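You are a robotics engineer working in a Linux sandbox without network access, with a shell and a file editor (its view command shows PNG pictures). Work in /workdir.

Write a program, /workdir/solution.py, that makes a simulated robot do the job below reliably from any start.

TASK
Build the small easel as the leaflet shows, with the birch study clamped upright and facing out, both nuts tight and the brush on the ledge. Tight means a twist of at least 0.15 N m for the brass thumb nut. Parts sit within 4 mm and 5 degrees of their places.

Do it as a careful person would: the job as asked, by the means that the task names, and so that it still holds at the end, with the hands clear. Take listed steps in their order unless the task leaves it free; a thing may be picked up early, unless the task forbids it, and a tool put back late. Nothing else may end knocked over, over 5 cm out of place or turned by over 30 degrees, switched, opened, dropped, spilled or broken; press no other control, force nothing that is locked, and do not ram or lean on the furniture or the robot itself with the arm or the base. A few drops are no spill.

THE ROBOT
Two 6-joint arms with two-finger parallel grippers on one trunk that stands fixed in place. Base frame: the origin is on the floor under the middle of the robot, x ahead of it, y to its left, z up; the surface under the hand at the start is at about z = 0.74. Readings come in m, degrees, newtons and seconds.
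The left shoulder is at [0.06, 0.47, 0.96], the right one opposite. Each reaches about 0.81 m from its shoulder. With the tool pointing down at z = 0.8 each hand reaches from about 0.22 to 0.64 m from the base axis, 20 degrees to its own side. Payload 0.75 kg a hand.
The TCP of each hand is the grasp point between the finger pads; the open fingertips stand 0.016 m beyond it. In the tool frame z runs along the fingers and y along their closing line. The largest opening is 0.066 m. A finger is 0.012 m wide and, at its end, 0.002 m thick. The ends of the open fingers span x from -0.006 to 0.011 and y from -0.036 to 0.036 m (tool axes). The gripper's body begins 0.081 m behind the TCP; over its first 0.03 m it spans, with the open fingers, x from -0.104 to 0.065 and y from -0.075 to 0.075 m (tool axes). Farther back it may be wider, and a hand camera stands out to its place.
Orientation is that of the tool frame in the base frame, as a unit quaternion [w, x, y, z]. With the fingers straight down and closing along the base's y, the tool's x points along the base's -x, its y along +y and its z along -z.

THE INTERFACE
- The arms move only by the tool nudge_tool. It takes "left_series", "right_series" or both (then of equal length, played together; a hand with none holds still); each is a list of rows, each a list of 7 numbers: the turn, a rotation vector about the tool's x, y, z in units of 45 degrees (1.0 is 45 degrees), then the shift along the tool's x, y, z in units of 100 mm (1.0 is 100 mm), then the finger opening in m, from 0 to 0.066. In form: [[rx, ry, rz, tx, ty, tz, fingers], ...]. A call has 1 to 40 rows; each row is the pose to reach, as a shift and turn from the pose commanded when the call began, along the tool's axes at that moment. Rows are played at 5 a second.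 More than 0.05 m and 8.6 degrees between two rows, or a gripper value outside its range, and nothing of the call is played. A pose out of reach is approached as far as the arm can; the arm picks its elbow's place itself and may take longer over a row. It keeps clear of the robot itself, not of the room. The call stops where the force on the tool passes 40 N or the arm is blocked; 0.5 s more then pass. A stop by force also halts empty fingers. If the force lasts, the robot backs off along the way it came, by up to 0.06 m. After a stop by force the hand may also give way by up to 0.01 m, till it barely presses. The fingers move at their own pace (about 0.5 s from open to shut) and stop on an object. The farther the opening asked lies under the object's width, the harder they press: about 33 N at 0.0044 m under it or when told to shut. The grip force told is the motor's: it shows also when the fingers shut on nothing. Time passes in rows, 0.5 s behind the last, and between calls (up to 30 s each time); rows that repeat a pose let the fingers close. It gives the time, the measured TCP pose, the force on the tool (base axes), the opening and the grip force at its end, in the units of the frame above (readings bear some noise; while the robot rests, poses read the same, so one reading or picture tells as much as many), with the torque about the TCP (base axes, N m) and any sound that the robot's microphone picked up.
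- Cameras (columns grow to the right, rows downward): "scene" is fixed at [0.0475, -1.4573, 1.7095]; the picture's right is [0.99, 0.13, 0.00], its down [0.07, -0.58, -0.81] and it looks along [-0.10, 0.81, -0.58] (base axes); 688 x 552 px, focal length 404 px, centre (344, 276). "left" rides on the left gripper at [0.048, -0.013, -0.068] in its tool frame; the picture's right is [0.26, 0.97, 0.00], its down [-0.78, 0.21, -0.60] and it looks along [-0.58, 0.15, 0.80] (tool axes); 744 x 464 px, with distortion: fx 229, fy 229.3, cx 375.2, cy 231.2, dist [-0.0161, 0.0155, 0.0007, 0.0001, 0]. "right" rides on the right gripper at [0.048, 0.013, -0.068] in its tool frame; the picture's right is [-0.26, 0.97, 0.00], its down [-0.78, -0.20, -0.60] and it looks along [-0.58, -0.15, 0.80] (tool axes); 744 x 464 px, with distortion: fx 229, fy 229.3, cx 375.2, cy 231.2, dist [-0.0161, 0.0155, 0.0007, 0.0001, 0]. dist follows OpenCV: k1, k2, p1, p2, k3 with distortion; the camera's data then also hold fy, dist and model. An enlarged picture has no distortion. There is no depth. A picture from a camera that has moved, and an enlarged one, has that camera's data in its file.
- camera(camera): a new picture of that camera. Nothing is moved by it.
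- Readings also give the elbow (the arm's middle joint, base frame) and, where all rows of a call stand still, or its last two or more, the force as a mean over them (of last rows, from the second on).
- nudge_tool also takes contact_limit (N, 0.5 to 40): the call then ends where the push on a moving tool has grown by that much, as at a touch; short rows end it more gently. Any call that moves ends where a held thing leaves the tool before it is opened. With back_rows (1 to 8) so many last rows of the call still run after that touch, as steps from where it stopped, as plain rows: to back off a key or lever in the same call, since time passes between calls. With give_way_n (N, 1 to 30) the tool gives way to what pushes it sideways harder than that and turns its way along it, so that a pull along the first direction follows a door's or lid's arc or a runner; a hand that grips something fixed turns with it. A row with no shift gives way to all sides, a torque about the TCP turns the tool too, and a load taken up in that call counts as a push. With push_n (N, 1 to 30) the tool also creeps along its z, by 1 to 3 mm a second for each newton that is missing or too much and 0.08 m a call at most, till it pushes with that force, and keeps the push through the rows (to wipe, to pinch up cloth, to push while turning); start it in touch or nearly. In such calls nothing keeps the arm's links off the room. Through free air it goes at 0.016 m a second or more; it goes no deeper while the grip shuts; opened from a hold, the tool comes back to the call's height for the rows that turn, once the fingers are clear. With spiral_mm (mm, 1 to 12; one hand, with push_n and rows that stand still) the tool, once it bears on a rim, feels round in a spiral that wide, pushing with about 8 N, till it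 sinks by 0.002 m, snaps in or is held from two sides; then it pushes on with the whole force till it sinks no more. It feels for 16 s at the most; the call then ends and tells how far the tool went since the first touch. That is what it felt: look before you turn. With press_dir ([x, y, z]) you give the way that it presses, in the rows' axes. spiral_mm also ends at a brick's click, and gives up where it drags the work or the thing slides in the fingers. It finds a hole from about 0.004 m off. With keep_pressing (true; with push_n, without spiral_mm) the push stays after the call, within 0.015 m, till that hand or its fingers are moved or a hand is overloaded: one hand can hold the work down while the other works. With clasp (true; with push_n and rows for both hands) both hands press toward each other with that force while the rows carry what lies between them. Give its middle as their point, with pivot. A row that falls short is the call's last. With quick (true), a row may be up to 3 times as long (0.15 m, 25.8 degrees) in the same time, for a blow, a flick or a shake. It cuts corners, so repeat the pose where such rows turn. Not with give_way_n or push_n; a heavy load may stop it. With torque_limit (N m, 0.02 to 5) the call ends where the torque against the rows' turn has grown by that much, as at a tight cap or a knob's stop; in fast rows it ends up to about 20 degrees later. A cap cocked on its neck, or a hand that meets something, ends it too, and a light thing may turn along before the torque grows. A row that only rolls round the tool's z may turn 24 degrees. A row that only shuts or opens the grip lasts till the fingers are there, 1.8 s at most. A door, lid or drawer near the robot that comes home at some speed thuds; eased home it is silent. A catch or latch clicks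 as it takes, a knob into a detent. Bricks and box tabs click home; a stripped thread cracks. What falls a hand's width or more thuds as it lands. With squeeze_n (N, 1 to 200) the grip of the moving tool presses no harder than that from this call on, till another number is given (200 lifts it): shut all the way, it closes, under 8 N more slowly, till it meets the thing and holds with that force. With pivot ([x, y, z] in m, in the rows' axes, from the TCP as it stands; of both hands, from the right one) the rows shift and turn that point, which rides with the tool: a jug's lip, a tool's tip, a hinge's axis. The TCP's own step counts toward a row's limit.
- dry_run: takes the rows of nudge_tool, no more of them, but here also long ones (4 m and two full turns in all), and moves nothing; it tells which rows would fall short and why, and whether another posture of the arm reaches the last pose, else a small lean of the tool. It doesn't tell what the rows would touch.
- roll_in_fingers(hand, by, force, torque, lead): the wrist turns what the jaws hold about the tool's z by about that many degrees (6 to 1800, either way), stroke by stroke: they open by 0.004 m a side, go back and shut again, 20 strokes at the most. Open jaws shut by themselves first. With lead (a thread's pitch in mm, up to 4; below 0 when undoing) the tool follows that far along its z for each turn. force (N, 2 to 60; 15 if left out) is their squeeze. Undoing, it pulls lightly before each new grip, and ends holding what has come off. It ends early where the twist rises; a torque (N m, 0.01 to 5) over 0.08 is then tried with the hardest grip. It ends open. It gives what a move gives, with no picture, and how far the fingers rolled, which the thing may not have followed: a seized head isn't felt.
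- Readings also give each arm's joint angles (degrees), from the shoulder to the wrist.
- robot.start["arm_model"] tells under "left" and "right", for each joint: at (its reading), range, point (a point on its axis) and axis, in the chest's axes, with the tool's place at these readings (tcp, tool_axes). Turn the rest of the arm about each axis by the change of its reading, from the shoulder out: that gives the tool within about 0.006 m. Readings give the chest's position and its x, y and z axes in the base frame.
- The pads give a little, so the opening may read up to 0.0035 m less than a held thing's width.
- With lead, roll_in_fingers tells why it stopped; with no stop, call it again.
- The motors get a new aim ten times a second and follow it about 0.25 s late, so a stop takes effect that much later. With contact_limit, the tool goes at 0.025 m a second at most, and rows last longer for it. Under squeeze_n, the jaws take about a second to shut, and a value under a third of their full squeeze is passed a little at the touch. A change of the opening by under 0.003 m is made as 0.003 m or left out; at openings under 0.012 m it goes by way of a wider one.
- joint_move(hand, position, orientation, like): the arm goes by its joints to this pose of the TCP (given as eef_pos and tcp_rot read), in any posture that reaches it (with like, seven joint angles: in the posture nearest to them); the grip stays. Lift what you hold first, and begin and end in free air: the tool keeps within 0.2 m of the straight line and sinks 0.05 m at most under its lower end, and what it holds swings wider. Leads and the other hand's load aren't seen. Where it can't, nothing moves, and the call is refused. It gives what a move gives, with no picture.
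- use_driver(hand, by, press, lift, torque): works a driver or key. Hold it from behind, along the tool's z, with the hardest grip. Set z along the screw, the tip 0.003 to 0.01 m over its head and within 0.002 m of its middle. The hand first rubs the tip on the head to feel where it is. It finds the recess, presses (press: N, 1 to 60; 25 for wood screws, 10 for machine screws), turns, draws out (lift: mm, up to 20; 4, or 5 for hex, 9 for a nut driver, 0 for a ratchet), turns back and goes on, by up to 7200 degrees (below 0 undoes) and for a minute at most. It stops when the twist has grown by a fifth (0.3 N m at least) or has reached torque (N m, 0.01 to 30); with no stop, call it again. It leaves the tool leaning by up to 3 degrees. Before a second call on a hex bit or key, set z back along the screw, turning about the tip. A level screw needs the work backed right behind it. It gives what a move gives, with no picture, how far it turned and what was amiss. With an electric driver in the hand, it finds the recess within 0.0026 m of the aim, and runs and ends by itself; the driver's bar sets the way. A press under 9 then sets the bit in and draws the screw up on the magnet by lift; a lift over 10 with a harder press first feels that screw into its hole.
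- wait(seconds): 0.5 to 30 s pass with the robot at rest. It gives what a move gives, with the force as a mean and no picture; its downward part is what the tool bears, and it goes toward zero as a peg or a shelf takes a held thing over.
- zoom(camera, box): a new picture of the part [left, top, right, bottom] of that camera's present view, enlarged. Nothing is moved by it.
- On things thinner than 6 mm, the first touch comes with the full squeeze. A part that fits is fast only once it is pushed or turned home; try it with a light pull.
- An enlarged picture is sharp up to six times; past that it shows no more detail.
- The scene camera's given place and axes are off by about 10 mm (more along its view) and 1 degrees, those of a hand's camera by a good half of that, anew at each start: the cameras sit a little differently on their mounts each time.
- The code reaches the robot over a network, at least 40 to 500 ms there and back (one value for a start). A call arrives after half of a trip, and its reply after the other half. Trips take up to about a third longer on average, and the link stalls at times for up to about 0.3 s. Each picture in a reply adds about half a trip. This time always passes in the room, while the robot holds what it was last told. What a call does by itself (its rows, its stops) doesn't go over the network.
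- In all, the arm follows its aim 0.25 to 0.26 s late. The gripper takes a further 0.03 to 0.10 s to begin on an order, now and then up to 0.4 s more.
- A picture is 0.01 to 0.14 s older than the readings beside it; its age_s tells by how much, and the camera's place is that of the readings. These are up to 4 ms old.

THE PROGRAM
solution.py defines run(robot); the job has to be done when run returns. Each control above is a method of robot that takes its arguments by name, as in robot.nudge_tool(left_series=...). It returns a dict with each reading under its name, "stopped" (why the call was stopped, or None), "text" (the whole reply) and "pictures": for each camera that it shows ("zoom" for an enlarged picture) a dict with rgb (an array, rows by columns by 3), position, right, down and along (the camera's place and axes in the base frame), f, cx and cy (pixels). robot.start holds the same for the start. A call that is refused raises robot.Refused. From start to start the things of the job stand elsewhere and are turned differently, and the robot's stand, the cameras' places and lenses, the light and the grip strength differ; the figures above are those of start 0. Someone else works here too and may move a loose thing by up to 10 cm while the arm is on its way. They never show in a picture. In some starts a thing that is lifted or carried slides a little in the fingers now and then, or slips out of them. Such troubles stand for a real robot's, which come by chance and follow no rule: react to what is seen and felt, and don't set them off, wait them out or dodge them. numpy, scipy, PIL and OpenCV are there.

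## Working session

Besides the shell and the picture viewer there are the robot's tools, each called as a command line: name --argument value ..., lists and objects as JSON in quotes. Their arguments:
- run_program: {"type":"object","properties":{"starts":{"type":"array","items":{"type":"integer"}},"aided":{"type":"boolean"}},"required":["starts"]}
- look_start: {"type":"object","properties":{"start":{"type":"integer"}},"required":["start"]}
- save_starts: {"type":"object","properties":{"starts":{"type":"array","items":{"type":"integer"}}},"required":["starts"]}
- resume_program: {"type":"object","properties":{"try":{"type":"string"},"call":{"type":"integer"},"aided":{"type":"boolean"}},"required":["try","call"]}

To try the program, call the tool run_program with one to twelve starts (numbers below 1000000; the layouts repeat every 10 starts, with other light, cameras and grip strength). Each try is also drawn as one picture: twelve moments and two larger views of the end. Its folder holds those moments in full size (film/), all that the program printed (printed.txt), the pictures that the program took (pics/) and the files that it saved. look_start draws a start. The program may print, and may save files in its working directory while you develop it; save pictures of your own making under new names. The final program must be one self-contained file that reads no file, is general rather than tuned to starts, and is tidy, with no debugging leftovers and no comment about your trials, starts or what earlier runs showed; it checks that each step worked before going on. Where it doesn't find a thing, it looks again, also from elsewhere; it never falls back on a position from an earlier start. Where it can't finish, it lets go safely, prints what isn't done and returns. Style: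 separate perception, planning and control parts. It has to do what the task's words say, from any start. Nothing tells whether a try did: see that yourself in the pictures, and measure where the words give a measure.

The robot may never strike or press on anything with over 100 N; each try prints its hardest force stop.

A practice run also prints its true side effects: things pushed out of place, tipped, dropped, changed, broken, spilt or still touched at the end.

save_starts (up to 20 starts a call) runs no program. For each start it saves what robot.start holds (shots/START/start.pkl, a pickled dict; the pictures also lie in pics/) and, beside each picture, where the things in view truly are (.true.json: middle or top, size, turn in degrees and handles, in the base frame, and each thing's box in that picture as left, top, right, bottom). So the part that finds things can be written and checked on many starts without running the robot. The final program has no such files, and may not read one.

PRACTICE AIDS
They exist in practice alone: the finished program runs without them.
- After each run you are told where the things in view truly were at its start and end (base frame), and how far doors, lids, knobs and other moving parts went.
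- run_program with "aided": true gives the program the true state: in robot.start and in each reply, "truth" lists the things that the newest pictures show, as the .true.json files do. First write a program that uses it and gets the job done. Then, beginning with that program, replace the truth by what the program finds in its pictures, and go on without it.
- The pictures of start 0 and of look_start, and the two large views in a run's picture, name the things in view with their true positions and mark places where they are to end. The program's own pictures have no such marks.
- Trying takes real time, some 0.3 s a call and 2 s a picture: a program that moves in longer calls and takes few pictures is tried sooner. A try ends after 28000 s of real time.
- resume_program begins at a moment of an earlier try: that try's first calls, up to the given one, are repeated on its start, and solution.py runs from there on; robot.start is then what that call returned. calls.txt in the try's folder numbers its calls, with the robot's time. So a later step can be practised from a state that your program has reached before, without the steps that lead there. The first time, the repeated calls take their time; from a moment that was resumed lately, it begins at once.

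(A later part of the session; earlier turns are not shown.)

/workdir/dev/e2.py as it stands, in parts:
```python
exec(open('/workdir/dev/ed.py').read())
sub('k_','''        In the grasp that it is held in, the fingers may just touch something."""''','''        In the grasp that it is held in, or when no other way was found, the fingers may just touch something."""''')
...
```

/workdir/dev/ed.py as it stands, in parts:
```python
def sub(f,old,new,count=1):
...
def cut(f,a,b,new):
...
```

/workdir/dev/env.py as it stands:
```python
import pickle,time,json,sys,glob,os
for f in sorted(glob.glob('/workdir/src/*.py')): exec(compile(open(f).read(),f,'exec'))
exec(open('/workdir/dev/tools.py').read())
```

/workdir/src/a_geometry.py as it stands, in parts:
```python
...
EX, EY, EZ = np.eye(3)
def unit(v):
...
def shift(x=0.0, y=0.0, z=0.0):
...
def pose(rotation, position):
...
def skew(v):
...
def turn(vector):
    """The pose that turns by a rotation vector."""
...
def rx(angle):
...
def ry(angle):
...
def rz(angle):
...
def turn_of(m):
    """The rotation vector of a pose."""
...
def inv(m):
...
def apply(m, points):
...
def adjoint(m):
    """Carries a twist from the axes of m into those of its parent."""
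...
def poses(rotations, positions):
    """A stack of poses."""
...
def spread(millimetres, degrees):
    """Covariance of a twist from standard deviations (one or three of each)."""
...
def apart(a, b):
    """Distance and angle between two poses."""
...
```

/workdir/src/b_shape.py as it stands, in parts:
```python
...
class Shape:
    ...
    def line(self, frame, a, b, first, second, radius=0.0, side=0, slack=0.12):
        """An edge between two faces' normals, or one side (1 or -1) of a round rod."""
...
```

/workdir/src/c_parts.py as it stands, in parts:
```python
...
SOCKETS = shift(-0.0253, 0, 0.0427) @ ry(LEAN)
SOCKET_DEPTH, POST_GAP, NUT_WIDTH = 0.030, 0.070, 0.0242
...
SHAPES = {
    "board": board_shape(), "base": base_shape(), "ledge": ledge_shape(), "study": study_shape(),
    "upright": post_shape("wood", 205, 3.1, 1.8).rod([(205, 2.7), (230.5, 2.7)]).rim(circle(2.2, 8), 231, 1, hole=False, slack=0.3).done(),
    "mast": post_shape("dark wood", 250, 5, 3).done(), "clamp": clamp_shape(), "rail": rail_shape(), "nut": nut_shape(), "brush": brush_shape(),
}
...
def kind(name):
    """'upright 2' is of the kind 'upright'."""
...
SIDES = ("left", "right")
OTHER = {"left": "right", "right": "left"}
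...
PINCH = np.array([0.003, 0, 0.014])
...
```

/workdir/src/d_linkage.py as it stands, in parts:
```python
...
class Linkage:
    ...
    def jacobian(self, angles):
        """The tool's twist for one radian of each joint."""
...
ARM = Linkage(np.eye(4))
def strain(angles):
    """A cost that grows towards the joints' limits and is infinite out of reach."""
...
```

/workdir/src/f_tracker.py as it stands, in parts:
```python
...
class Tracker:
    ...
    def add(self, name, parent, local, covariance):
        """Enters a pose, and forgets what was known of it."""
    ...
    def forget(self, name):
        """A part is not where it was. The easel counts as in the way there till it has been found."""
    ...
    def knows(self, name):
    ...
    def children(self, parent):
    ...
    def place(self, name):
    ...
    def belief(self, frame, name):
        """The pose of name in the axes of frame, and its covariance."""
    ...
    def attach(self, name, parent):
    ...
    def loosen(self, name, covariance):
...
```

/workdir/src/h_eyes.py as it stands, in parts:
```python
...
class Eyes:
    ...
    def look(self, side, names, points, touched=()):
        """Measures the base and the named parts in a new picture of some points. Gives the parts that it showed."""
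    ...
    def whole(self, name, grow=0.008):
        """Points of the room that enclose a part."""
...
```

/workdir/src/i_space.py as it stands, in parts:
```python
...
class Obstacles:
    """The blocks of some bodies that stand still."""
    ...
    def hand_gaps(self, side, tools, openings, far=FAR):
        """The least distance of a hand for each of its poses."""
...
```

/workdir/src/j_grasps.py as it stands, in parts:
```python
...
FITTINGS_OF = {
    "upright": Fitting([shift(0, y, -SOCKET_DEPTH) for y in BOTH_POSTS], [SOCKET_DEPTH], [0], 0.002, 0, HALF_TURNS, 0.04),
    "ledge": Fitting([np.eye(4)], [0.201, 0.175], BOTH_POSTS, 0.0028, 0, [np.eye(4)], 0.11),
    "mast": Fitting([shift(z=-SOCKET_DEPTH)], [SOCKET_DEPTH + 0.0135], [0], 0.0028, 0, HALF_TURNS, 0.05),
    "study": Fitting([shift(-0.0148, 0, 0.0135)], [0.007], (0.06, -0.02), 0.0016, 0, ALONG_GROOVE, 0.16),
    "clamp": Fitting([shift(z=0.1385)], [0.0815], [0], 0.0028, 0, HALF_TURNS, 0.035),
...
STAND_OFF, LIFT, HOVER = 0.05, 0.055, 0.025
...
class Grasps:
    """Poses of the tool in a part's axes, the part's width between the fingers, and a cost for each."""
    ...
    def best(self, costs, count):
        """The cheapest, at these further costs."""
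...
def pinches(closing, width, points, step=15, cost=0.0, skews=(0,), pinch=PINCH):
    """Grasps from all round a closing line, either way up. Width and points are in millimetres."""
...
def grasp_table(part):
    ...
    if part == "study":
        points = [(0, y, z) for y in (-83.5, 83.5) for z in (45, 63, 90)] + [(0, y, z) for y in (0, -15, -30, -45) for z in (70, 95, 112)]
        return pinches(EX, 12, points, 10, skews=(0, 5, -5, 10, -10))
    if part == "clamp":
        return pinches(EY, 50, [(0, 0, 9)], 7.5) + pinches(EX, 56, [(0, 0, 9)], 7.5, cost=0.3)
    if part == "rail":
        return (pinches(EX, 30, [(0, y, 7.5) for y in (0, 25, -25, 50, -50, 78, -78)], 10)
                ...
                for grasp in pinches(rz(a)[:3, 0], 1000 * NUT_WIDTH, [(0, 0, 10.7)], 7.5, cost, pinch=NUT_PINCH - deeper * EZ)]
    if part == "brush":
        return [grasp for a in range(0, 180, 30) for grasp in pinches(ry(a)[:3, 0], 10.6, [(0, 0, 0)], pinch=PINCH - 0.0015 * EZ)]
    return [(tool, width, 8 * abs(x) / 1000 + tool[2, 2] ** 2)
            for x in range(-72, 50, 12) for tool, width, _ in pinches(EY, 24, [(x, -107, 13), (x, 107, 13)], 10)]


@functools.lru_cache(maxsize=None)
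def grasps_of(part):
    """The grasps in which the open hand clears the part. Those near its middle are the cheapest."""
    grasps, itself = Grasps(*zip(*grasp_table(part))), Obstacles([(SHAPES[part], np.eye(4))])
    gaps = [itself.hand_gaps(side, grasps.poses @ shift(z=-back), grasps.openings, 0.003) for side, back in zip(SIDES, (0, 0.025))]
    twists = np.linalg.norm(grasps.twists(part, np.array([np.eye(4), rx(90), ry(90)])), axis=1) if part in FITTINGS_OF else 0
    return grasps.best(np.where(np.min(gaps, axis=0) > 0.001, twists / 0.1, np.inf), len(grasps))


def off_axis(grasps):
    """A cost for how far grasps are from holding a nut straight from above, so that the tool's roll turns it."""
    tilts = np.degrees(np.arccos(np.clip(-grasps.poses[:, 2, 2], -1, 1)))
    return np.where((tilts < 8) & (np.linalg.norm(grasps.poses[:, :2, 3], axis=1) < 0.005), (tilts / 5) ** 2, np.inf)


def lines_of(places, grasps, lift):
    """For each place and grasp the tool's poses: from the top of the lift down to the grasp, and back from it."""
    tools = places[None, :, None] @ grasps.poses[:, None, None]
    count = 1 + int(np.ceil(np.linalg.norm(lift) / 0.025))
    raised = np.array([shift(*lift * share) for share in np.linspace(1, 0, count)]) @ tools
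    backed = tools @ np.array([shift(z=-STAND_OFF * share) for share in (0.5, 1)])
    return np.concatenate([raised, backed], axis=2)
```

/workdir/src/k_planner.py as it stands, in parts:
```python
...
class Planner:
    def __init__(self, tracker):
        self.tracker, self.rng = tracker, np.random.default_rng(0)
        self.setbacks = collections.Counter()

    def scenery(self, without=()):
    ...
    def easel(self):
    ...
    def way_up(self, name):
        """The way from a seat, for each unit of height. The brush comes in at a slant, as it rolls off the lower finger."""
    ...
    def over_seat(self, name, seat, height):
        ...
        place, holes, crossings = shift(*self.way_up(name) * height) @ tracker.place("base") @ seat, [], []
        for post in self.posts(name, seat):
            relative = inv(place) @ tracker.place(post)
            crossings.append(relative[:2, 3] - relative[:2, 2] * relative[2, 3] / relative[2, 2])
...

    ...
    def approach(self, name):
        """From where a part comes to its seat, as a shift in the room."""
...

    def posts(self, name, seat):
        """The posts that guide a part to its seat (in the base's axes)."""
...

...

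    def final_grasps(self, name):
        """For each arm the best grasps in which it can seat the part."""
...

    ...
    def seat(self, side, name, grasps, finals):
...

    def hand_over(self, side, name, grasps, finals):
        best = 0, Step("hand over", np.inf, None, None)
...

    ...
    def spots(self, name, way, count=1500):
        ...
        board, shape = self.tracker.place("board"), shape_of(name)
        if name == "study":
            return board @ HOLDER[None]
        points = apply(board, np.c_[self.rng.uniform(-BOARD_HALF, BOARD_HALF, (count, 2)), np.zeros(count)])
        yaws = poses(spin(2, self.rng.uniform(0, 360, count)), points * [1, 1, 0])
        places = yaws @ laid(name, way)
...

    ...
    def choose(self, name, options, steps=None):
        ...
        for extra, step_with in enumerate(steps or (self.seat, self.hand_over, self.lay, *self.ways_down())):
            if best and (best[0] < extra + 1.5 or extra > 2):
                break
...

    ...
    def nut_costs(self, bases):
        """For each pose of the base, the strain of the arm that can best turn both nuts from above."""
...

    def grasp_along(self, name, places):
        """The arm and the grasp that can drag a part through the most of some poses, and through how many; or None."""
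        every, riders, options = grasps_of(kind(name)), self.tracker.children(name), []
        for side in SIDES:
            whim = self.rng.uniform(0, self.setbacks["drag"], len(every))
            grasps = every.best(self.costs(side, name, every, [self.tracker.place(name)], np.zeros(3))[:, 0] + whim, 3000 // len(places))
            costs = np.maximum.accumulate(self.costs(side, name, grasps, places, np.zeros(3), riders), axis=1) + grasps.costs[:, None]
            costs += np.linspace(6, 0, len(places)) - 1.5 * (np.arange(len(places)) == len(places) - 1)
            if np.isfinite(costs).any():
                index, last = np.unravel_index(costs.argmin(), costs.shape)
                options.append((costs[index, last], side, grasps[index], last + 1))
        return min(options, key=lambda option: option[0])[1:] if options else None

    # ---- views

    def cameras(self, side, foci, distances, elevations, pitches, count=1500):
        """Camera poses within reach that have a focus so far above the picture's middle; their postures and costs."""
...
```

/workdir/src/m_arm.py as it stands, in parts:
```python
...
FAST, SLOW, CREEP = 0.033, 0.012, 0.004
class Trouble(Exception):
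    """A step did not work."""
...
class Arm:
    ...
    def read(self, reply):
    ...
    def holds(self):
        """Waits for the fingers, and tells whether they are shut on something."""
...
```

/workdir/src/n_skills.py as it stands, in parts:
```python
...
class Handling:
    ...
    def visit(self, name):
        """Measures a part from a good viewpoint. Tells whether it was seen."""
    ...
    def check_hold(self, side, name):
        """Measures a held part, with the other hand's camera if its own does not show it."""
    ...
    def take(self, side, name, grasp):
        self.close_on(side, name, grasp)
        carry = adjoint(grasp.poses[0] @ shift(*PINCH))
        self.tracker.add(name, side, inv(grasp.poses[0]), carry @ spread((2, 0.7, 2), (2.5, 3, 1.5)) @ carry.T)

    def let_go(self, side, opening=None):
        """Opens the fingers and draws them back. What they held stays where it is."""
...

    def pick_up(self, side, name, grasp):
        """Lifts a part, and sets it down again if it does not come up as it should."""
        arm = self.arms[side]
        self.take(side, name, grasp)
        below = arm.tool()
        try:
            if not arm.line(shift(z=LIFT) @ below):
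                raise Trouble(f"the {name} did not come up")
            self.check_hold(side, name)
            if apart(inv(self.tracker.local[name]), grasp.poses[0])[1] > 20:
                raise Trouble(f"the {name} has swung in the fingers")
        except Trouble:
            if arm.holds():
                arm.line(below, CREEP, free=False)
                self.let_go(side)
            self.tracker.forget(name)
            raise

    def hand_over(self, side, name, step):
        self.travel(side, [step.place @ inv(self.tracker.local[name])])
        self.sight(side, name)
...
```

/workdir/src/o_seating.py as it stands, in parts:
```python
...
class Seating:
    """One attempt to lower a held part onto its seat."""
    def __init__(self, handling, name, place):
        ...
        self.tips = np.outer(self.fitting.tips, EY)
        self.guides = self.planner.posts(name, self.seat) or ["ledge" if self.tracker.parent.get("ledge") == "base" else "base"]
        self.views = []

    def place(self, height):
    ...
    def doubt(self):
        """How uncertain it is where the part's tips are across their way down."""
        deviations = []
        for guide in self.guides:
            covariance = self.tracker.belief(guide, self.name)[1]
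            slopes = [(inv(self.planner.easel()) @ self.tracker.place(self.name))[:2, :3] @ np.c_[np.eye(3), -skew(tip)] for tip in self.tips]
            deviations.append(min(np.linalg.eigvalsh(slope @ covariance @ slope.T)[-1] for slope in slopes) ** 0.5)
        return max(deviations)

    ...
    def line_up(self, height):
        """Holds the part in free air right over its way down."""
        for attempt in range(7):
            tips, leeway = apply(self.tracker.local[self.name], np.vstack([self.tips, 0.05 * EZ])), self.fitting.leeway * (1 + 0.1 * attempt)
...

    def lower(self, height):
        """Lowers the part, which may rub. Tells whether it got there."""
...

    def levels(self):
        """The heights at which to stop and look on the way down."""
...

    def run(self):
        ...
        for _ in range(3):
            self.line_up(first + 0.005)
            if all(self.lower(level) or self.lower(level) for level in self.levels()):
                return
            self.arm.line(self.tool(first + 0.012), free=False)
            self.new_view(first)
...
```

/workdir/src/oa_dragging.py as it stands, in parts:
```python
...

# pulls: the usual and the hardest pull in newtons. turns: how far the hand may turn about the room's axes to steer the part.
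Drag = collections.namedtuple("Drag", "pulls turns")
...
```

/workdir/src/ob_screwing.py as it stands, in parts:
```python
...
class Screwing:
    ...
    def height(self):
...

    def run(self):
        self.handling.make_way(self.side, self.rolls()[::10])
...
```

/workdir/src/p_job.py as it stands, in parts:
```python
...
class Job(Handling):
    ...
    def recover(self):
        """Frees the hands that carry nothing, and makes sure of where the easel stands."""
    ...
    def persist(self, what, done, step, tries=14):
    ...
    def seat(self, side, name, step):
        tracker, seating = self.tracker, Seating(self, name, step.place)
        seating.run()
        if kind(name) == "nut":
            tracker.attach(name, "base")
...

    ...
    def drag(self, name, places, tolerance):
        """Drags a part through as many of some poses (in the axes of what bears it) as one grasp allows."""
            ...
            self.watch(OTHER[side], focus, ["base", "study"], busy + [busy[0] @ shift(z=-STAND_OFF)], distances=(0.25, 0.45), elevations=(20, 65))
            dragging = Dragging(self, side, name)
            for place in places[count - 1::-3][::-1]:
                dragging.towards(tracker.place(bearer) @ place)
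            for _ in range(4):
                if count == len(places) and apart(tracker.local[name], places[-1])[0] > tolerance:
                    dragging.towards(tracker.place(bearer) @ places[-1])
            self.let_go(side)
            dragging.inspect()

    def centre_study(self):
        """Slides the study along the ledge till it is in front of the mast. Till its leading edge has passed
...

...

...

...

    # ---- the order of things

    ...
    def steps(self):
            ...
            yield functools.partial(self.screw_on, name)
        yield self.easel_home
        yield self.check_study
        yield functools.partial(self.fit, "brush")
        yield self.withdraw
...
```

```bash
cd /workdir; cat dev/ed.py; cat > /tmp/e1.py <<'E'
exec(open('dev/ed.py').read())
# --- grasps
sub('j_','''        points = [(0, y, z) for y in (-83.5, 83.5) for z in (45, 63, 90)] + [(0, y, z) for y in (0, -15, -30, -45) for z in (70, 95, 112)]
        return pinches(EX, 12, points, 10, skews=(0, 5, -5, 10, -10))
''','''        return pinches(EX, 12, [(0, y, z) for y in (0, -15, -30, -45) for z in (70, 95, 112)], 10, skews=(0, 5, -5, 10, -10))
''')
sub('j_','''        return pinches(EY, 50, [(0, 0, 9)], 7.5) + pinches(EX, 56, [(0, 0, 9)], 7.5, cost=0.3)
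''','''        return pinches(EY, 50, [(0, 0, 9)], 7.5) + pinches(EX, 56, [(0, 0, 9)], 7.5, cost=0.3)
''')
cut('j_','''    if part == "brush":
        return [grasp for a in range(0, 180, 30)''','''def off_axis''','''    return [grasp for a in range(0, 180, 30) for grasp in pinches(ry(a)[:3, 0], 10.6, [(0, 0, 0)], pinch=PINCH - 0.0015 * EZ)]


def drag_table(part):
    """The study is dragged by an upright edge, the base by a foot."""
    if part == "study":
        return [grasp for z in (35, 50, 65, 90) for grasp in pinches(EX, 12, [(0, -83.5, z), (0, 83.5, z)], 10, abs(z - 55) / 100)]
    return [(tool, width, 8 * abs(x) / 1000 + tool[2, 2] ** 2)
            for x in range(-72, 50, 12) for tool, width, _ in pinches(EY, 24, [(x, -107, 13), (x, 107, 13)], 10)]


@functools.lru_cache(maxsize=None)
def grasps_of(part, dragged=False):
    """The grasps in which the open hand clears the part. For lifting, those near its middle are the cheapest."""
    grasps, itself = Grasps(*zip(*(drag_table if dragged else grasp_table)(part))), Obstacles([(SHAPES[part], np.eye(4))])
    gaps = [itself.hand_gaps(side, grasps.poses @ shift(z=-back), grasps.openings, 0.003) for side, back in zip(SIDES, (0, 0.025))]
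    twists = 0 if dragged else np.linalg.norm(grasps.twists(part, np.array([np.eye(4), rx(90), ry(90)])), axis=1)
    return grasps.best(np.where(np.min(gaps, axis=0) > 0.001, twists / 0.1, np.inf), len(grasps))


def hold_of(name, tool):
    """The tool's pose in a part's axes once the part hangs in the fingers, which turn the study flat between them."""
    about, askew = shift(*apply(tool, PINCH)), np.degrees(np.cross(tool[:3, 1], EX * np.sign(tool[0, 1])))
    return about @ turn(askew) @ inv(about) @ tool if name == "study" else tool


''')
# --- planner
sub('k_','''        self.setbacks = collections.Counter()
''','''        self.setbacks, self.tried = collections.Counter(), collections.defaultdict(list)
''')
sub('k_','for post in self.posts(name, seat):\n            relative','for post in self.posts(name, seat, height):\n            relative')
cut('k_','    def posts(self, name, seat):','    def final_grasps','''    def posts(self, name, seat, height):
        """The posts that guide a part at a height over its seat (in the base's axes). The rail meets the mast before the studs."""
        tracker = self.tracker
        wanted = {"ledge": "upright", "rail": "mast" if height > 0.035 else "upright", "nut": "upright", "clamp": "mast"}.get(kind(name))
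        posts = [post for post in tracker.children("base") if kind(post) == wanted]
        return [post for post in posts if kind(name) != "nut" or abs(tracker.local[post][1, 3] - seat[1, 3]) < 0.03]

    def seating_costs(self, side, name, grasps):
        """For each grasp and each of the seat's poses. A pose of the hand that has been tried in vain costs more."""
        fitting, seats = FITTINGS_OF[kind(name)], self.seats(name)
        drop = self.way_up(name) * fitting.drop
        extra = off_axis(grasps) if kind(name) == "nut" else np.zeros(len(grasps))
        costs, usable = extra[:, None] + 10 * np.abs(np.array(fitting.alike)[:, 1, 3]), np.isfinite(extra)
        costs[usable] += self.costs(side, name, grasps[usable], shift(*drop) @ seats, self.approach(name)[:3, 3] - drop)
        for tool in self.tried[name] if kind(name) != "nut" else ():
            costs += 1.5 * np.all(np.abs(seats @ grasps.poses[:, None] - tool)[..., :3, 2:] < (0.25, 0.015), axis=(2, 3))
        return costs

''')
sub('k_','''            if best and (best[0] < extra + 1.5 or extra > 2):''','''            if best and (best[0] < extra + 1.5 or extra > 2 and self.setbacks[best[3].action] < 2):''')
cut('k_','    def grasp_along','    # ---- views','''    def grasp_along(self, name, places):
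        """The arm and the grasp that can drag a part through the most of some poses, and through how many; or None.
        Pulling is better than pushing, which makes the easel judder."""
        every, start, riders, options = grasps_of(name, dragged=True), self.tracker.place(name), self.tracker.children(name), []
        pushing = every.poses[:, 1, 3] * (inv(start) @ places[-1])[1, 3] < 0
        for side in SIDES:
            liking = 1.5 * pushing + self.rng.uniform(0, self.setbacks["drag"], len(every))
            grasps = every.best(self.costs(side, name, every, [start], np.zeros(3))[:, 0] + liking, 3000 // len(places))
            costs = np.maximum.accumulate(self.costs(side, name, grasps, places, np.zeros(3), riders), axis=1) + grasps.costs[:, None]
            costs += np.linspace(6, 0, len(places)) - 1.5 * (np.arange(len(places)) == len(places) - 1)
            if np.isfinite(costs).any():
                index, last = np.unravel_index(costs.argmin(), costs.shape)
                options.append((costs[index, last], side, grasps[index], last + 1))
        return min(options, key=lambda option: option[0])[1:] if options else None

''')
# --- skills
sub('n_','''        carry = adjoint(grasp.poses[0] @ shift(*PINCH))
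        self.tracker.add(name, side, inv(grasp.poses[0]), carry''','''        hold = hold_of(name, grasp.poses[0])
        carry = adjoint(hold @ shift(*PINCH))
        self.tracker.add(name, side, inv(hold), carry''')
cut('n_','    def pick_up','    def hand_over','''    def pick_up(self, side, name, grasp):
        """Lifts a part, and sets it down again if it does not come up as it should. The study would fall over, so it stays in the hand."""
        arm, tracker = self.arms[side], self.tracker
        self.take(side, name, grasp)
        below, hold = arm.tool(), tracker.local[name]
        try:
            if not arm.line(shift(z=LIFT) @ below):
                raise Trouble(f"the {name} did not come up")
            self.check_hold(side, name)
            if apart(tracker.local[name], hold)[1] > 20:
                raise Trouble(f"the {name} has swung in the fingers")
        except Trouble:
            if arm.holds() and name != "study":
                arm.line(below, CREEP, free=False)
                self.let_go(side)
            if not arm.holds():
                tracker.forget(name)
            raise

''')
# --- seating
sub('o_','''        self.guides = self.planner.posts(name, self.seat) or ["ledge" if self.tracker.parent.get("ledge") == "base" else "base"]
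        self.views = []
''','''        self.guides, self.views = self.guides_at(self.fitting.gates[0]), []

    def guides_at(self, height):
        return self.planner.posts(self.name, self.seat, height) or ["ledge" if self.tracker.parent.get("ledge") == "base" else "base"]
''')
sub('o_','''        """Holds the part in free air right over its way down."""
''','''        """Holds the part right over its way down."""
        self.guides = self.guides_at(height)
''')
cut('o_','    def levels(self):','    def run(self):','''    def pass_gate(self, gate):
        """Lines the part up over a hole or a post and lowers it past that; from the last one in stages down to its seat."""
        fitting = self.fitting
        levels = [gate - 0.008] if gate > 0.015 else []
        if gate == fitting.gates[-1]:
            levels += list(np.linspace(fitting.drop - 0.003, gate - 0.008, 1 + int(gate / 0.035), endpoint=False)[::-1])
        self.line_up(gate + fitting.drop + 0.005)
        return all(self.lower(level) or self.lower(level) for level in levels)

''')
sub('o_','''            self.line_up(first + 0.005)
            if all(self.lower(level) or self.lower(level) for level in self.levels()):
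                return
''','''            if all(map(self.pass_gate, self.fitting.gates)):
                return
''')
E
python /tmp/e1.py; grep -n "posts(\|guides" src/*.py | cut -c1-140; cat src/ob_screwing.py
```

```text
def sub(f,old,new,count=1):
    import glob
    p=glob.glob('/workdir/src/'+f+'*.py')[0] if '/' not in f else f; s=open(p).read()
    assert old in s,(f,old[:60]); open(p,'w').write(s.replace(old,new) if count==0 else s.replace(old,new,count))
def cut(f,a,b,new):
    import glob
    p=glob.glob('/workdir/src/'+f+'*.py')[0] if '/' not in f else f; s=open(p).read()
    i=s.index(a); j=s.index(b,i+1) if b else len(s); open(p,'w').write(s[:i]+new+s[j:])
src/k_planner.py:83:        for post in self.posts(name, seat, height):
src/k_planner.py:116:    def posts(self, name, seat, height):
src/o_seating.py:14:        self.guides, self.views = self.guides_at(self.fitting.gates[0]), []
src/o_seating.py:16:    def guides_at(self, height):
src/o_seating.py:17:        return self.planner.posts(self.name, self.seat, height) or ["ledge" if self.tracker.parent.get("ledge") == "base
src/o_seating.py:38:        for guide in self.guides:
src/o_seating.py:49:        self.handling.watch(watcher, self.place(height)[:3, 3], [self.name] + self.guides, busy, distances=(near, 0.32),
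src/o_seating.py:53:        """Measures the part and what guides it with both cameras. Tells whether the part was seen."""
src/o_seating.py:54:        eyes, names, touched = self.handling.eyes, self.guides + [self.name], set(touched)
src/o_seating.py:63:        self.guides = self.guides_at(height)
src/o_seating.py:76:        self.inspect(["base", self.name, *self.guides])
src/ob_screwing.py:14:        self.post = handling.planner.posts(name, self.tracker.local[name])[0]
# ============================================================================
# CONTROL 5: turning a nut down on its stud
# ============================================================================

PITCH, STROKE = 0.001, 250
RESISTING, TIGHT = 0.07, 0.21


class Screwing:
    """Turns a nut that sits on its stud, stroke by stroke from straight above, till the wrist feels that it is tight."""

    def __init__(self, handling, name):
        self.handling, self.tracker, self.name = handling, handling.tracker, name
        self.post = handling.planner.posts(name, self.tracker.local[name])[0]
        self.arm = min(handling.arms.values(), key=lambda arm: (arm.fingers > 0, strain(arm.solve(self.rolls())).min()))
        self.side, self.idle, self.small_steps = self.arm.side, [0.06], 0

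    def axis(self):
        """A pose at the foot of the nut, with its z along the stud."""
        return pose(self.tracker.place(self.post), self.tracker.place(self.name)[:3, 3])

    def turned(self, tool, angles, lead=0.0):
        axis = self.axis()
        return np.array([axis @ rz(-angle) @ shift(z=-lead * angle / 360) @ inv(axis) @ tool for angle in angles])

    def rolls(self):
        """The tool's poses all round the nut."""
        return self.turned(self.axis() @ shift(z=0.007) @ ry(180) @ shift(*-NUT_PINCH), np.arange(0, 360, 3))

    def first_tool(self):
        """The one in which a stroke begins."""
        tools = self.rolls()
        return tools[np.nan_to_num(np.abs(self.arm.solve(tools)[:, 5] + STROKE / 2), nan=np.inf).argmin()]

    def roll(self):
        return self.tracker.angles(self.side)[5]

    def height(self):
        return self.tracker.belief("rail", self.name)[0][2, 3] - shape_of("rail").size[2]

    def twist(self):
        """The torque of the wrist on the nut."""
        return -read_pose(self.arm.reply, self.side)[:3, 2] @ self.arm.reply[self.side + "_wrist_torque"]

    def sweep(self, tools, **options):
        path = self.arm.solve(tools)
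        if not np.isfinite(path).all():
            raise Trouble(f"the {self.side} arm cannot turn the {self.name}")
        return self.arm.follow(path, FAST, free=False, **options)

    def stroke(self):
        """Turns the gripped nut as far as the wrist goes, in small steps where it resists. Tells whether it is tight."""
        first, width = self.arm.tool(), self.tracker.opening[self.side]
        ahead = np.arange(3, STROKE / 2 - self.roll(), 3)
        way = 3 * np.logical_and.accumulate(np.isfinite(self.arm.solve(self.turned(first, ahead).reshape(-1, 4, 4))[:, 0])).sum()
        turned = twist = 0
        while turned < way - 3 and self.tracker.opening[self.side] > width - 0.0018:
            step, limit = (3, {}) if self.small_steps else ((way - turned) / np.ceil((way - turned) / 90), {"torque_limit": 0.12})
            roll, angles = self.roll(), turned + np.linspace(0, step, 2 + int(step / 5))
            free = self.sweep(self.turned(first, angles, PITCH), force=-2 * self.axis()[:3, 2], **limit)
            turned += step if free else max(0, self.roll() - roll)
            before, twist = twist, self.twist() - np.median(self.idle)
            if twist > TIGHT + 0.06 or before + twist > 2 * TIGHT:
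                return True
            self.small_steps = 4 if not free or twist > RESISTING else max(0, self.small_steps - 1)
            self.idle += [self.twist()] * (not self.small_steps)
        self.tracker.local[self.name] = self.tracker.local[self.name] @ shift(z=-PITCH * turned / 360)
        return False

    def inspect(self):
        eyes = self.handling.eyes
        if self.name not in eyes.look(self.side, ["rail", self.post, self.name], eyes.whole(self.name, 0.02), [self.post, self.name]):
            raise Trouble(f"the {self.name} is not seen on its stud")

    def regrip(self):
        """Opens the fingers, turns them back, and shuts them on the nut again."""
        arm = self.arm
        if self.tracker.opening[self.side] < NUT_WIDTH - 0.005:
            raise Trouble(f"the fingers have slid off the {self.name}")
        arm.relax()
        arm.grip(NUT_WIDTH + 0.012)
        self.sweep(self.turned(self.first_tool(), np.linspace(self.roll() + STROKE / 2, 0, 50)))
        self.inspect()
        if arm.settle(self.first_tool(), 0.0012) > 0.003 or abs(arm.grip(0) - NUT_WIDTH) > 0.002:
            raise Trouble(f"the fingers did not close on the {self.name}")

    def run(self):
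        self.handling.make_way(self.side, self.rolls()[::10])
        if self.arm.fingers > 0:
            self.handling.close_on(self.side, self.name, Grasps([inv(self.tracker.place(self.name)) @ self.first_tool()], [NUT_WIDTH], [0]))
        for _ in range(18):
            if self.stroke():
                self.handling.let_go(self.side)
                self.tracker.loosen(self.name, spread((0.3, 0.3, 1.5), 0.3))
                self.inspect()
                if self.height() < 0.003:
                    return
                break
            self.regrip()
        raise Trouble(f"the {self.name} does not go down its thread")
```

```bash
cd /workdir; cat > /tmp/e2.py <<'E'
exec(open('dev/ed.py').read())
sub('k_','def posts(self, name, seat, height):','def posts(self, name, seat, height=0.0):')
sub('o_','''        self.guides, self.views = self.guides_at(self.fitting.gates[0]), []
''','''        self.guides, self.views = sorted({guide for gate in self.fitting.gates for guide in self.guides_at(gate)}), []
''')
sub('o_','''        self.guides = self.guides_at(height)
''','')
sub('o_','''        """How uncertain it is where the part's tips are across their way down."""
        deviations = []
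        for guide in self.guides:
            covariance = self.tracker.belief(guide, self.name)[1]
            slopes = [(inv(self.planner.easel()) @ self.tracker.place(self.name))[:2, :3] @ np.c_[np.eye(3), -skew(tip)] for tip in self.tips]
''','''        """How uncertain it is where the part is across its way down."""
        across, deviations = (inv(self.planner.easel()) @ self.tracker.place(self.name))[:2, :3], []
        slopes = [across @ np.c_[np.eye(3), -skew(point)] for point in (*self.tips, self.tips.mean(axis=0))]
        for guide in self.guides_at(self.height()):
            covariance = self.tracker.belief(guide, self.name)[1]
''')
cut('oa_','# pulls: the usual',None,'''# pulls: the usual and the hardest pull in newtons. stage: the longest way between two looks.
# turns: how far the hand may turn about the room's axes to steer the part. follows: the share of that turn which the part takes.
Drag = collections.namedtuple("Drag", "pulls stage turns follows")
DRAGS = {"base": Drag((6.5, 14), 0.035, np.array([0, 0, 20]), 0.7), "study": Drag((1.5, 2.5), 0.009, np.array([0, 3, 4]), 0.3)}


class Dragging:
    """Pulls a pinched part along in short stages. It learns how hard the part drags, since the soft arm gives way to that."""

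    def __init__(self, handling, side, name):
        self.handling, self.tracker, self.side, self.name = handling, handling.tracker, side, name
        self.arm, self.drag, self.bearer = handling.arms[side], DRAGS[name], handling.tracker.parent[name]
        self.first, self.friction = self.arm.tool(), self.drag.pulls[0]

    def pinch(self):
        return apply(self.arm.tool(), PINCH)

    def wrist(self):
        return turn_of(self.arm.tool() @ inv(self.first))

    def pull(self, step, wrist):
        """Shifts the pinch by a level step, and brings the hand to a turn."""
        tracker, arm, before, turned = self.tracker, self.arm, self.pinch(), self.wrist()
        goal, direction = np.r_[(before + step)[:2], apply(self.first, PINCH)[2]], unit(step)
        if not arm.line(pose(turn(wrist) @ self.first, goal) @ shift(*-PINCH), 1.5 * CREEP, free=False, force=self.friction * direction):
            raise Trouble(f"the {self.name} is stuck")
        short, angles = (goal - self.pinch()) @ direction, tracker.angles(self.side)
        give = np.radians(arm.give(angles, direction)) @ (arm.tool()[:3, :3] @ ARM.jacobian(angles)[:3]).T
        self.friction = np.clip(self.friction + 0.6 * short / (give @ direction), 0, self.drag.pulls[1])
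        went = shift(*((self.pinch() - before) * [1, 1, 0]))
        went = went @ shift(*before) @ turn(self.drag.follows * (self.wrist() - turned) * (self.drag.turns > 0)) @ shift(*-before)
        tracker.local[self.name] = inv(tracker.place(self.bearer)) @ went @ tracker.place(self.name)
        carry = adjoint(inv(tracker.place(self.name)) @ shift(*self.pinch()))
        tracker.loosen(self.name, carry @ spread((1, 1, 0.4), (0.3, 0.3, 0.7 + 50 * np.linalg.norm(step))) @ carry.T)

    def inspect(self):
        eyes, names, seen = self.handling.eyes, ["base", "study"], set()
        for side in (OTHER[self.side], self.side):
            seen |= eyes.look(side, names, np.vstack([eyes.whole(name, 0.02) for name in names]), set(names) - seen)
        if self.name not in seen:
            raise Trouble(f"the {self.name} is out of sight")

    def towards(self, goal):
        """One stage towards a pose of the part. If the part stays where it is, the next pull is harder; after the hardest, it is drawn back."""
        tracker, (usual, hardest) = self.tracker, self.drag.pulls
        before, friction, move = tracker.local[self.name], self.friction, tracker.place(self.bearer) @ goal @ inv(tracker.place(self.name))
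        wrist = np.clip(self.wrist() + np.clip(turn_of(move), -6, 6), -self.drag.turns, self.drag.turns)
        step = (apply(move, self.pinch()) - self.pinch()) * [1, 1, 0]
        length = min(np.linalg.norm(step), self.drag.stage)
        self.pull(length * unit(step), wrist)
        self.inspect()
        if apart(before, tracker.local[self.name])[0] < 0.3 * length:
            self.friction = min(max(self.friction, friction + (hardest - usual) / 6), hardest)
            if friction == hardest and length > 0.5 * self.drag.stage:
                self.friction = usual
                self.pull(-0.008 * unit(step), wrist)
                raise Trouble(f"the {self.name} does not slide")

    def along(self, places, tolerance):
        """Drags the part through closely spaced poses, in the axes of what bears it, till it is within tolerance of the last."""
        for _ in range(len(places) // 3 + 7):
            ways = np.linalg.norm((places - self.tracker.local[self.name])[:, :2, 3], axis=1)
            if ways[-1] < tolerance:
                return
            self.towards(places[min(ways.argmin() + 3, len(places) - 1)])


''')
sub('p_','''            dragging = Dragging(self, side, name)
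            for place in places[count - 1::-3][::-1]:
                dragging.towards(tracker.place(bearer) @ place)
            for _ in range(4):
                if count == len(places) and apart(tracker.local[name], places[-1])[0] > tolerance:
                    dragging.towards(tracker.place(bearer) @ places[-1])
''','''            dragging = Dragging(self, side, name)
            dragging.along(places[:count], tolerance if count == len(places) else DRAGS[name].stage / 3)
''')
cut('p_','    def centre_study','    # ---- the order','''    def mark_home(self):
        """Notes where the easel stands before anything is dragged."""
        self.tracker.add("home", "base", np.eye(4), spread(0.01, 0.01))
        self.tracker.attach("home", "room")

    def centre_study(self, tolerance=0.0018):
        """Slides the study along the ledge till it is in front of the mast. Till its leading edge has passed
        the far upright, it is held off the posts by a turn about the near one."""
        tracker, seat, pivot = self.tracker, SOCKETS @ FITTINGS_OF["study"].seats[0], shift(y=-POST_GAP)

        def done():
            tracker.loosen("study", SHAPES["study"].spread((0.5, 2, 0.3), 0.3))
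            if not self.visit("study"):
                raise Trouble("the study is not seen")
            return abs(tracker.local["study"][1, 3]) < tolerance

        def step():
            offset = tracker.local["study"][1, 3]
            ways = np.linspace(offset, 0, 2 + int(abs(offset) / 0.0028))[1:]
            held_off = seat @ pivot @ rz(2.5) @ inv(pivot)
            self.drag("study", np.array([(held_off if y < -0.01 else seat @ ry(1.7)) @ shift(y=y) for y in ways]), 0.0012)

        self.persist("the study is not in the middle", done, step, 8)

    def easel_to_station(self, content=0.4):
        """Drags the easel to where an arm can get right above its studs. With each try, it is content with more strain."""
        tracker, planner, bounds = self.tracker, self.planner, itertools.count(content, 0.35)

        def step():
            lane = planner.lane(tracker.place("home"), planner.nut_costs)
            self.drag("base", lane[len(lane) > 1:], 0.01)

        self.persist("the studs are out of reach", lambda: planner.nut_costs(tracker.place("base")[None])[0] < next(bounds), step, 8)

    def easel_home(self):
        """Drags the easel back to where it stood. With each try, it is content with being further off."""
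        tracker, bounds = self.tracker, itertools.count(0.001, 0.003)

        def done():
            far, turned = apart(tracker.place("base"), tracker.place("home"))
            return far < max(next(bounds), 0.004) and turned < 4.5

        def step():
            home = tracker.place("home")
            lane = self.planner.lane(home, lambda places: 500 * np.linalg.norm((places - home)[:, :3, 3], axis=1))
            self.drag("base", lane[len(lane) > 1:], 0.0025)

        if tracker.knows("home"):
            self.persist("the easel is not back in its place", done, step, 8)

    def try_to(self, step, *arguments):
        """Does a step on which the later ones do not depend."""
        try:
            step(*arguments)
        except Trouble as trouble:
            print("Not done:", trouble)
            self.recover()

''')
sub('p_','''            if name == "study":
                yield self.centre_study
''','''            if name == "study":
                yield self.mark_home
                yield self.centre_study
''')
sub('p_','''        yield self.easel_home
        yield self.check_study
''','''        yield functools.partial(self.try_to, self.easel_home)
        yield functools.partial(self.try_to, self.centre_study, 0.0026)
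''')
sub('p_','''        tracker, seating = self.tracker, Seating(self, name, step.place)
''','''        tracker, seating = self.tracker, Seating(self, name, step.place)
        self.planner.tried[name].append(seating.tool(0))
''')
E
python /tmp/e2.py; python dev/t28.py 0123456789 "study,clamp,drag" 2>&1 | cut -c1-200
```

```text
<string>:22: RuntimeWarning: invalid value encountered in cast
layout 0 (0.507, -0.12) []
  study: right picks at [  0. -30.  70.] az 90 pitch 70 q [ -1  52  52  21  77 -95]
      seat cost 1.9 az 117 pitch 67 q [ 21  33  77  24  74 -74] [ 0.482 -0.19   0.871] 0.6s
   slide -0.07 ('right', array([1.55]), array([  0. , -83.5,  50. ]), 'az 90 pitch 0 q [  -2   48  101   88   91 -137]')
  clamp: right picks at [0. 0. 9.] az 23 pitch 45 q [  -5   33  116  118   22 -140]
      seat cost 0.6 az -0 pitch 56 q [ 46  28  78 -30  54  60] [ 0.509 -0.12   0.936] 0.0s
  lane 24 [-0.06  -0.228] [0.2] 0.0s
   nut q [array([24., 25., 68.,  4., 98., 24.])]
   grasp 8 ('right', np.int64(8), array([2.729]), array([-72., 107.,  13.]), 'az 0 pitch 50 q [ 62  51  74 -51  47  96]', 'az 0 pitch 50 q [ 52  25 134 -99  31 145]') 0.1s
layout 1 (0.457, -0.07) ['nut 2']
  study: right picks at [  0. -30.  70.] az 90 pitch 50 q [-3 45 75 43 70 68]
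      seat cost 1.9 az 103 pitch 49 q [22 26 98 49 60 89] [ 0.432 -0.14   0.871] 0.4s
   slide -0.07 ('right', array([1.563]), array([  0. , -83.5,  50. ]), 'az 90 pitch 0 q [   5   44  113   95   88 -145]')
  clamp: right picks at [0. 0. 9.] az -175 pitch 52 q [14 51 73  5 93  7]
      seat cost 0.4 az 0 pitch 63 q [  53   31   70  -23   64 -119] [ 0.459 -0.07   0.936] 0.0s
  lane 24 [-0.042 -0.204] [0.201] 0.0s
   nut q [array([33., 26., 65.,  6., 98., 33.])]
   grasp 8 ('right', np.int64(7), array([2.773]), array([-72., 107.,  13.]), 'az 0 pitch 50 q [ 69  56  64 -48  55  96]', 'az 0 pitch 50 q [ 64  29 123 -79  36 134]') 0.1s
layout 2 (0.507, -0.07) []
  study: right picks at [  0. -30.  70.] az 90 pitch 70 q [  5  53  51  21  76 -91]
      seat cost 1.9 az 117 pitch 67 q [ 26  37  70  24  75 -68] [ 0.482 -0.14   0.871] 0.4s
   slide -0.07 ('right', array([1.55]), array([  0. , -83.5,  50. ]), 'az 90 pitch 0 q [   4   48  100   94   88 -137]')
  clamp: right picks at [0. 0. 9.] az -103 pitch 38 q [ 24  55  73 -39  90 141]
      seat cost 0.2 az -0 pitch 48 q [ 52  34  71 -40  54  70] [ 0.509 -0.07   0.936] 0.0s
  lane 26 [-0.084 -0.228] [0.2] 0.0s
   nut q [array([30., 25., 67.,  6., 97., 30.])]
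   grasp 9 ('right', np.int64(8), array([2.867]), array([-72., 107.,  13.]), 'az 0 pitch 40 q [ 67  61  60 -60  55 102]', 'az 0 pitch 40 q [ 65  31 129 -97  44 154]') 0.1s
layout 3 (0.507, -0.02) []
  study: right picks at [  0. -30.  70.] az 90 pitch 60 q [  6  54  51  31  74 -92]
      seat cost 1.9 az 108 pitch 58 q [ 28  39  69  34  69 -70] [ 0.482 -0.09   0.871] 0.4s
   slide -0.07 ('right', array([1.55]), array([  0. , -83.5,  50. ]), 'az 90 pitch 0 q [  11   49   98   99   84 -137]')
  clamp: right picks at [0. 0. 9.] az -125 pitch 83 q [ 16  22 120  -7  44 146]
      hand over cost 2.4 az 66 pitch 51 q [63 30 63  3 48 69] [0.338 0.103 1.005] 0.1s
         to [0. 0. 9.]
      seat cost 0.8 az -90 pitch 0 q [ -32   52   70 -108   64  -64] [ 0.509 -0.02   0.936] 0.1s
  lane 30 [-0.102 -0.234] [0.216] 0.0s
   nut q [array([36., 27., 64.,  6., 98., 36.])]
   grasp 10 ('right', np.int64(7), array([1.229]), array([ -72., -107.,   13.]), 'az 0 pitch 50 q [ 55  37 104 -69  34 113]', 'az 0 pitch 50 q [-9223372036854775808 -9223372036854775808 -9223372036854
layout 4 (0.507, -0.02) []
  study: right picks at [  0. -30.  70.] az 90 pitch 60 q [  6  54  51  31  74 -92]
      seat cost 1.9 az 108 pitch 58 q [ 28  39  69  34  69 -70] [ 0.482 -0.09   0.871] 0.3s
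   slide -0.07 ('right', array([1.55]), array([  0. , -83.5,  50. ]), 'az 90 pitch 0 q [  11   49   98   99   84 -137]')
  clamp: right picks at [0. 0. 9.] az -75 pitch 75 q [ 23  51  65 -16  67 104]
      hand over cost 2.5 az 55 pitch 57 q [ 56   0 107  -1  40  60] [ 0.319 -0.083  0.988] 0.1s
         to [0. 0. 9.]
      seat cost 0.4 az -91 pitch 7 q [-31  50  68 -98  60 -72] [ 0.509 -0.02   0.936] 0.1s
  lane 30 [-0.102 -0.234] [0.216] 0.0s
   nut q [array([36., 27., 64.,  6., 98., 36.])]
   grasp 10 ('right', np.int64(7), array([1.229]), array([ -72., -107.,   13.]), 'az 0 pitch 50 q [ 55  37 104 -69  34 113]', 'az 0 pitch 50 q [-9223372036854775808 -9223372036854775808 -9223372036854
layout 5 (0.457, -0.12) []
  study: right picks at [  0. -30.  70.] az 90 pitch 50 q [-8 46 73 42 73 65]
      seat cost 1.9 az 103 pitch 49 q [ 15  23 102  48  63  83] [ 0.432 -0.19   0.871] 0.3s
   slide -0.07 ('right', array([1.56]), array([  0. , -83.5,  50. ]), 'az 90 pitch 0 q [  -3   43  113   88   91 -145]')
  clamp: right picks at [0. 0. 9.] az 103 pitch 60 q [ -10   21  130   38   48 -144]
      seat cost 0.2 az 0 pitch 71 q [ 46  27  75 -15  66  51] [ 0.459 -0.12   0.936] 0.0s
  lane 20 [-0.036 -0.168] [0.2] 0.0s
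   nut q [array([31., 26., 66.,  6., 98., 32.])]
   grasp 7 ('right', np.int64(7), array([1.556]), array([  36., -107.,   13.]), 'az 180 pitch 70 q [26 57 54  8 87 24]', 'az 180 pitch 70 q [ 9 41 87  3 72  7]') 0.1s
layout 6 (0.557, -0.02) []
  study: right picks at [  0. -30. 112.] az 77 pitch 39 q [   1   58   45   53   71 -100]
      seat cost 3.6 az 86 pitch 41 q [ 23  37  73  53  57 -82] [ 0.532 -0.08   0.871] 0.2s
   slide -0.06 ('right', array([1.6]), array([  0. , -83.5,  65. ]), 'az 90 pitch 0 q [  11   53   84   98   82 -126]')
  clamp: right picks at [0. 0. 9.] az 75 pitch 75 q [  6  25 116  24  36 -89]
      hand over cost 3.0 az 67 pitch 41 q [ 52  -5 107  22  32  50] [ 0.324 -0.062  1.06 ] 0.1s
         to [0. 0. 9.]
      seat cost 1.3 az -90 pitch -0 q [ -29   62   50 -102   63  -76] [ 0.559 -0.02   0.936] 0.0s
  lane 32 [-0.114 -0.246] [0.887] 0.0s
   nut q [array([ 32.,  33.,  54.,   6., 102.,  33.])]
   grasp 11 ('right', np.int64(10), array([1.383]), array([ -72., -107.,   13.]), 'az 0 pitch 60 q [  47   41   91  -41   34 -101]', 'az 0 pitch 60 q [  26   15  148 -129   16  -27]') 0.1s
layout 7 (0.457, -0.07) []
  study: right picks at [  0. -30.  70.] az 90 pitch 50 q [-3 45 75 43 70 68]
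      seat cost 1.9 az 103 pitch 49 q [22 26 98 49 60 89] [ 0.432 -0.14   0.871] 0.4s
   slide -0.07 ('right', array([1.56]), array([  0. , -83.5,  50. ]), 'az 90 pitch 0 q [   5   44  113   95   88 -145]')
  clamp: right picks at [0. 0. 9.] az -113 pitch 53 q [ 23  31 117 -28  64 -25]
      seat cost 0.5 az 104 pitch 51 q [ 32  34  70  40  68 113] [ 0.459 -0.07   0.936] 0.0s
  lane 24 [-0.042 -0.204] [0.201] 0.0s
   nut q [array([33., 26., 65.,  6., 98., 33.])]
   grasp 8 ('right', np.int64(7), array([2.773]), array([-72., 107.,  13.]), 'az 0 pitch 50 q [ 69  56  64 -48  55  96]', 'az 0 pitch 50 q [ 64  29 123 -79  36 134]') 0.1s
layout 8 (0.507, -0.02) []
  study: right picks at [  0. -30.  70.] az 90 pitch 60 q [  6  54  51  31  74 -92]
      seat cost 1.9 az 108 pitch 58 q [ 28  39  69  34  69 -70] [ 0.482 -0.09   0.871] 0.4s
   slide -0.07 ('right', array([1.55]), array([  0. , -83.5,  50. ]), 'az 90 pitch 0 q [  11   49   98   99   84 -137]')
  clamp: right picks at [0. 0. 9.] az 37 pitch 75 q [ 13  32 101  11  33 -33]
      hand over cost 2.5 az 55 pitch 57 q [ 56   0 107  -1  40  60] [ 0.319 -0.083  0.988] 0.1s
         to [0. 0. 9.]
      seat cost 0.4 az -91 pitch 7 q [-31  50  68 -98  60 -72] [ 0.509 -0.02   0.936] 0.0s
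  lane 30 [-0.102 -0.234] [0.216] 0.1s
   nut q [array([36., 27., 64.,  6., 98., 36.])]
   grasp 10 ('right', np.int64(7), array([1.229]), array([ -72., -107.,   13.]), 'az 0 pitch 50 q [ 55  37 104 -69  34 113]', 'az 0 pitch 50 q [-9223372036854775808 -9223372036854775808 -9223372036854
layout 9 (0.457, -0.07) ['nut 2']
  study: right picks at [  0. -30.  70.] az 90 pitch 50 q [-3 45 75 43 70 68]
      seat cost 1.9 az 103 pitch 49 q [22 26 98 49 60 89] [ 0.432 -0.14   0.871] 0.4s
   slide -0.07 ('right', array([1.56]), array([  0. , -83.5,  50. ]), 'az 90 pitch 0 q [   5   44  113   95   88 -145]')
  clamp: right picks at [0. 0. 9.] az -123 pitch 45 q [ 32  37 109 -18  77 -14]
      seat cost 0.2 az 0 pitch 56 q [  55   29   77  -33   58 -111] [ 0.459 -0.07   0.936] 0.0s
  lane 24 [-0.042 -0.204] [0.201] 0.0s
   nut q [array([33., 26., 65.,  6., 98., 33.])]
   grasp 8 ('right', np.int64(7), array([2.773]), array([-72., 107.,  13.]), 'az 0 pitch 50 q [ 69  56  64 -48  55  96]', 'az 0 pitch 50 q [ 64  29 123 -79  36 134]') 0.1s
```

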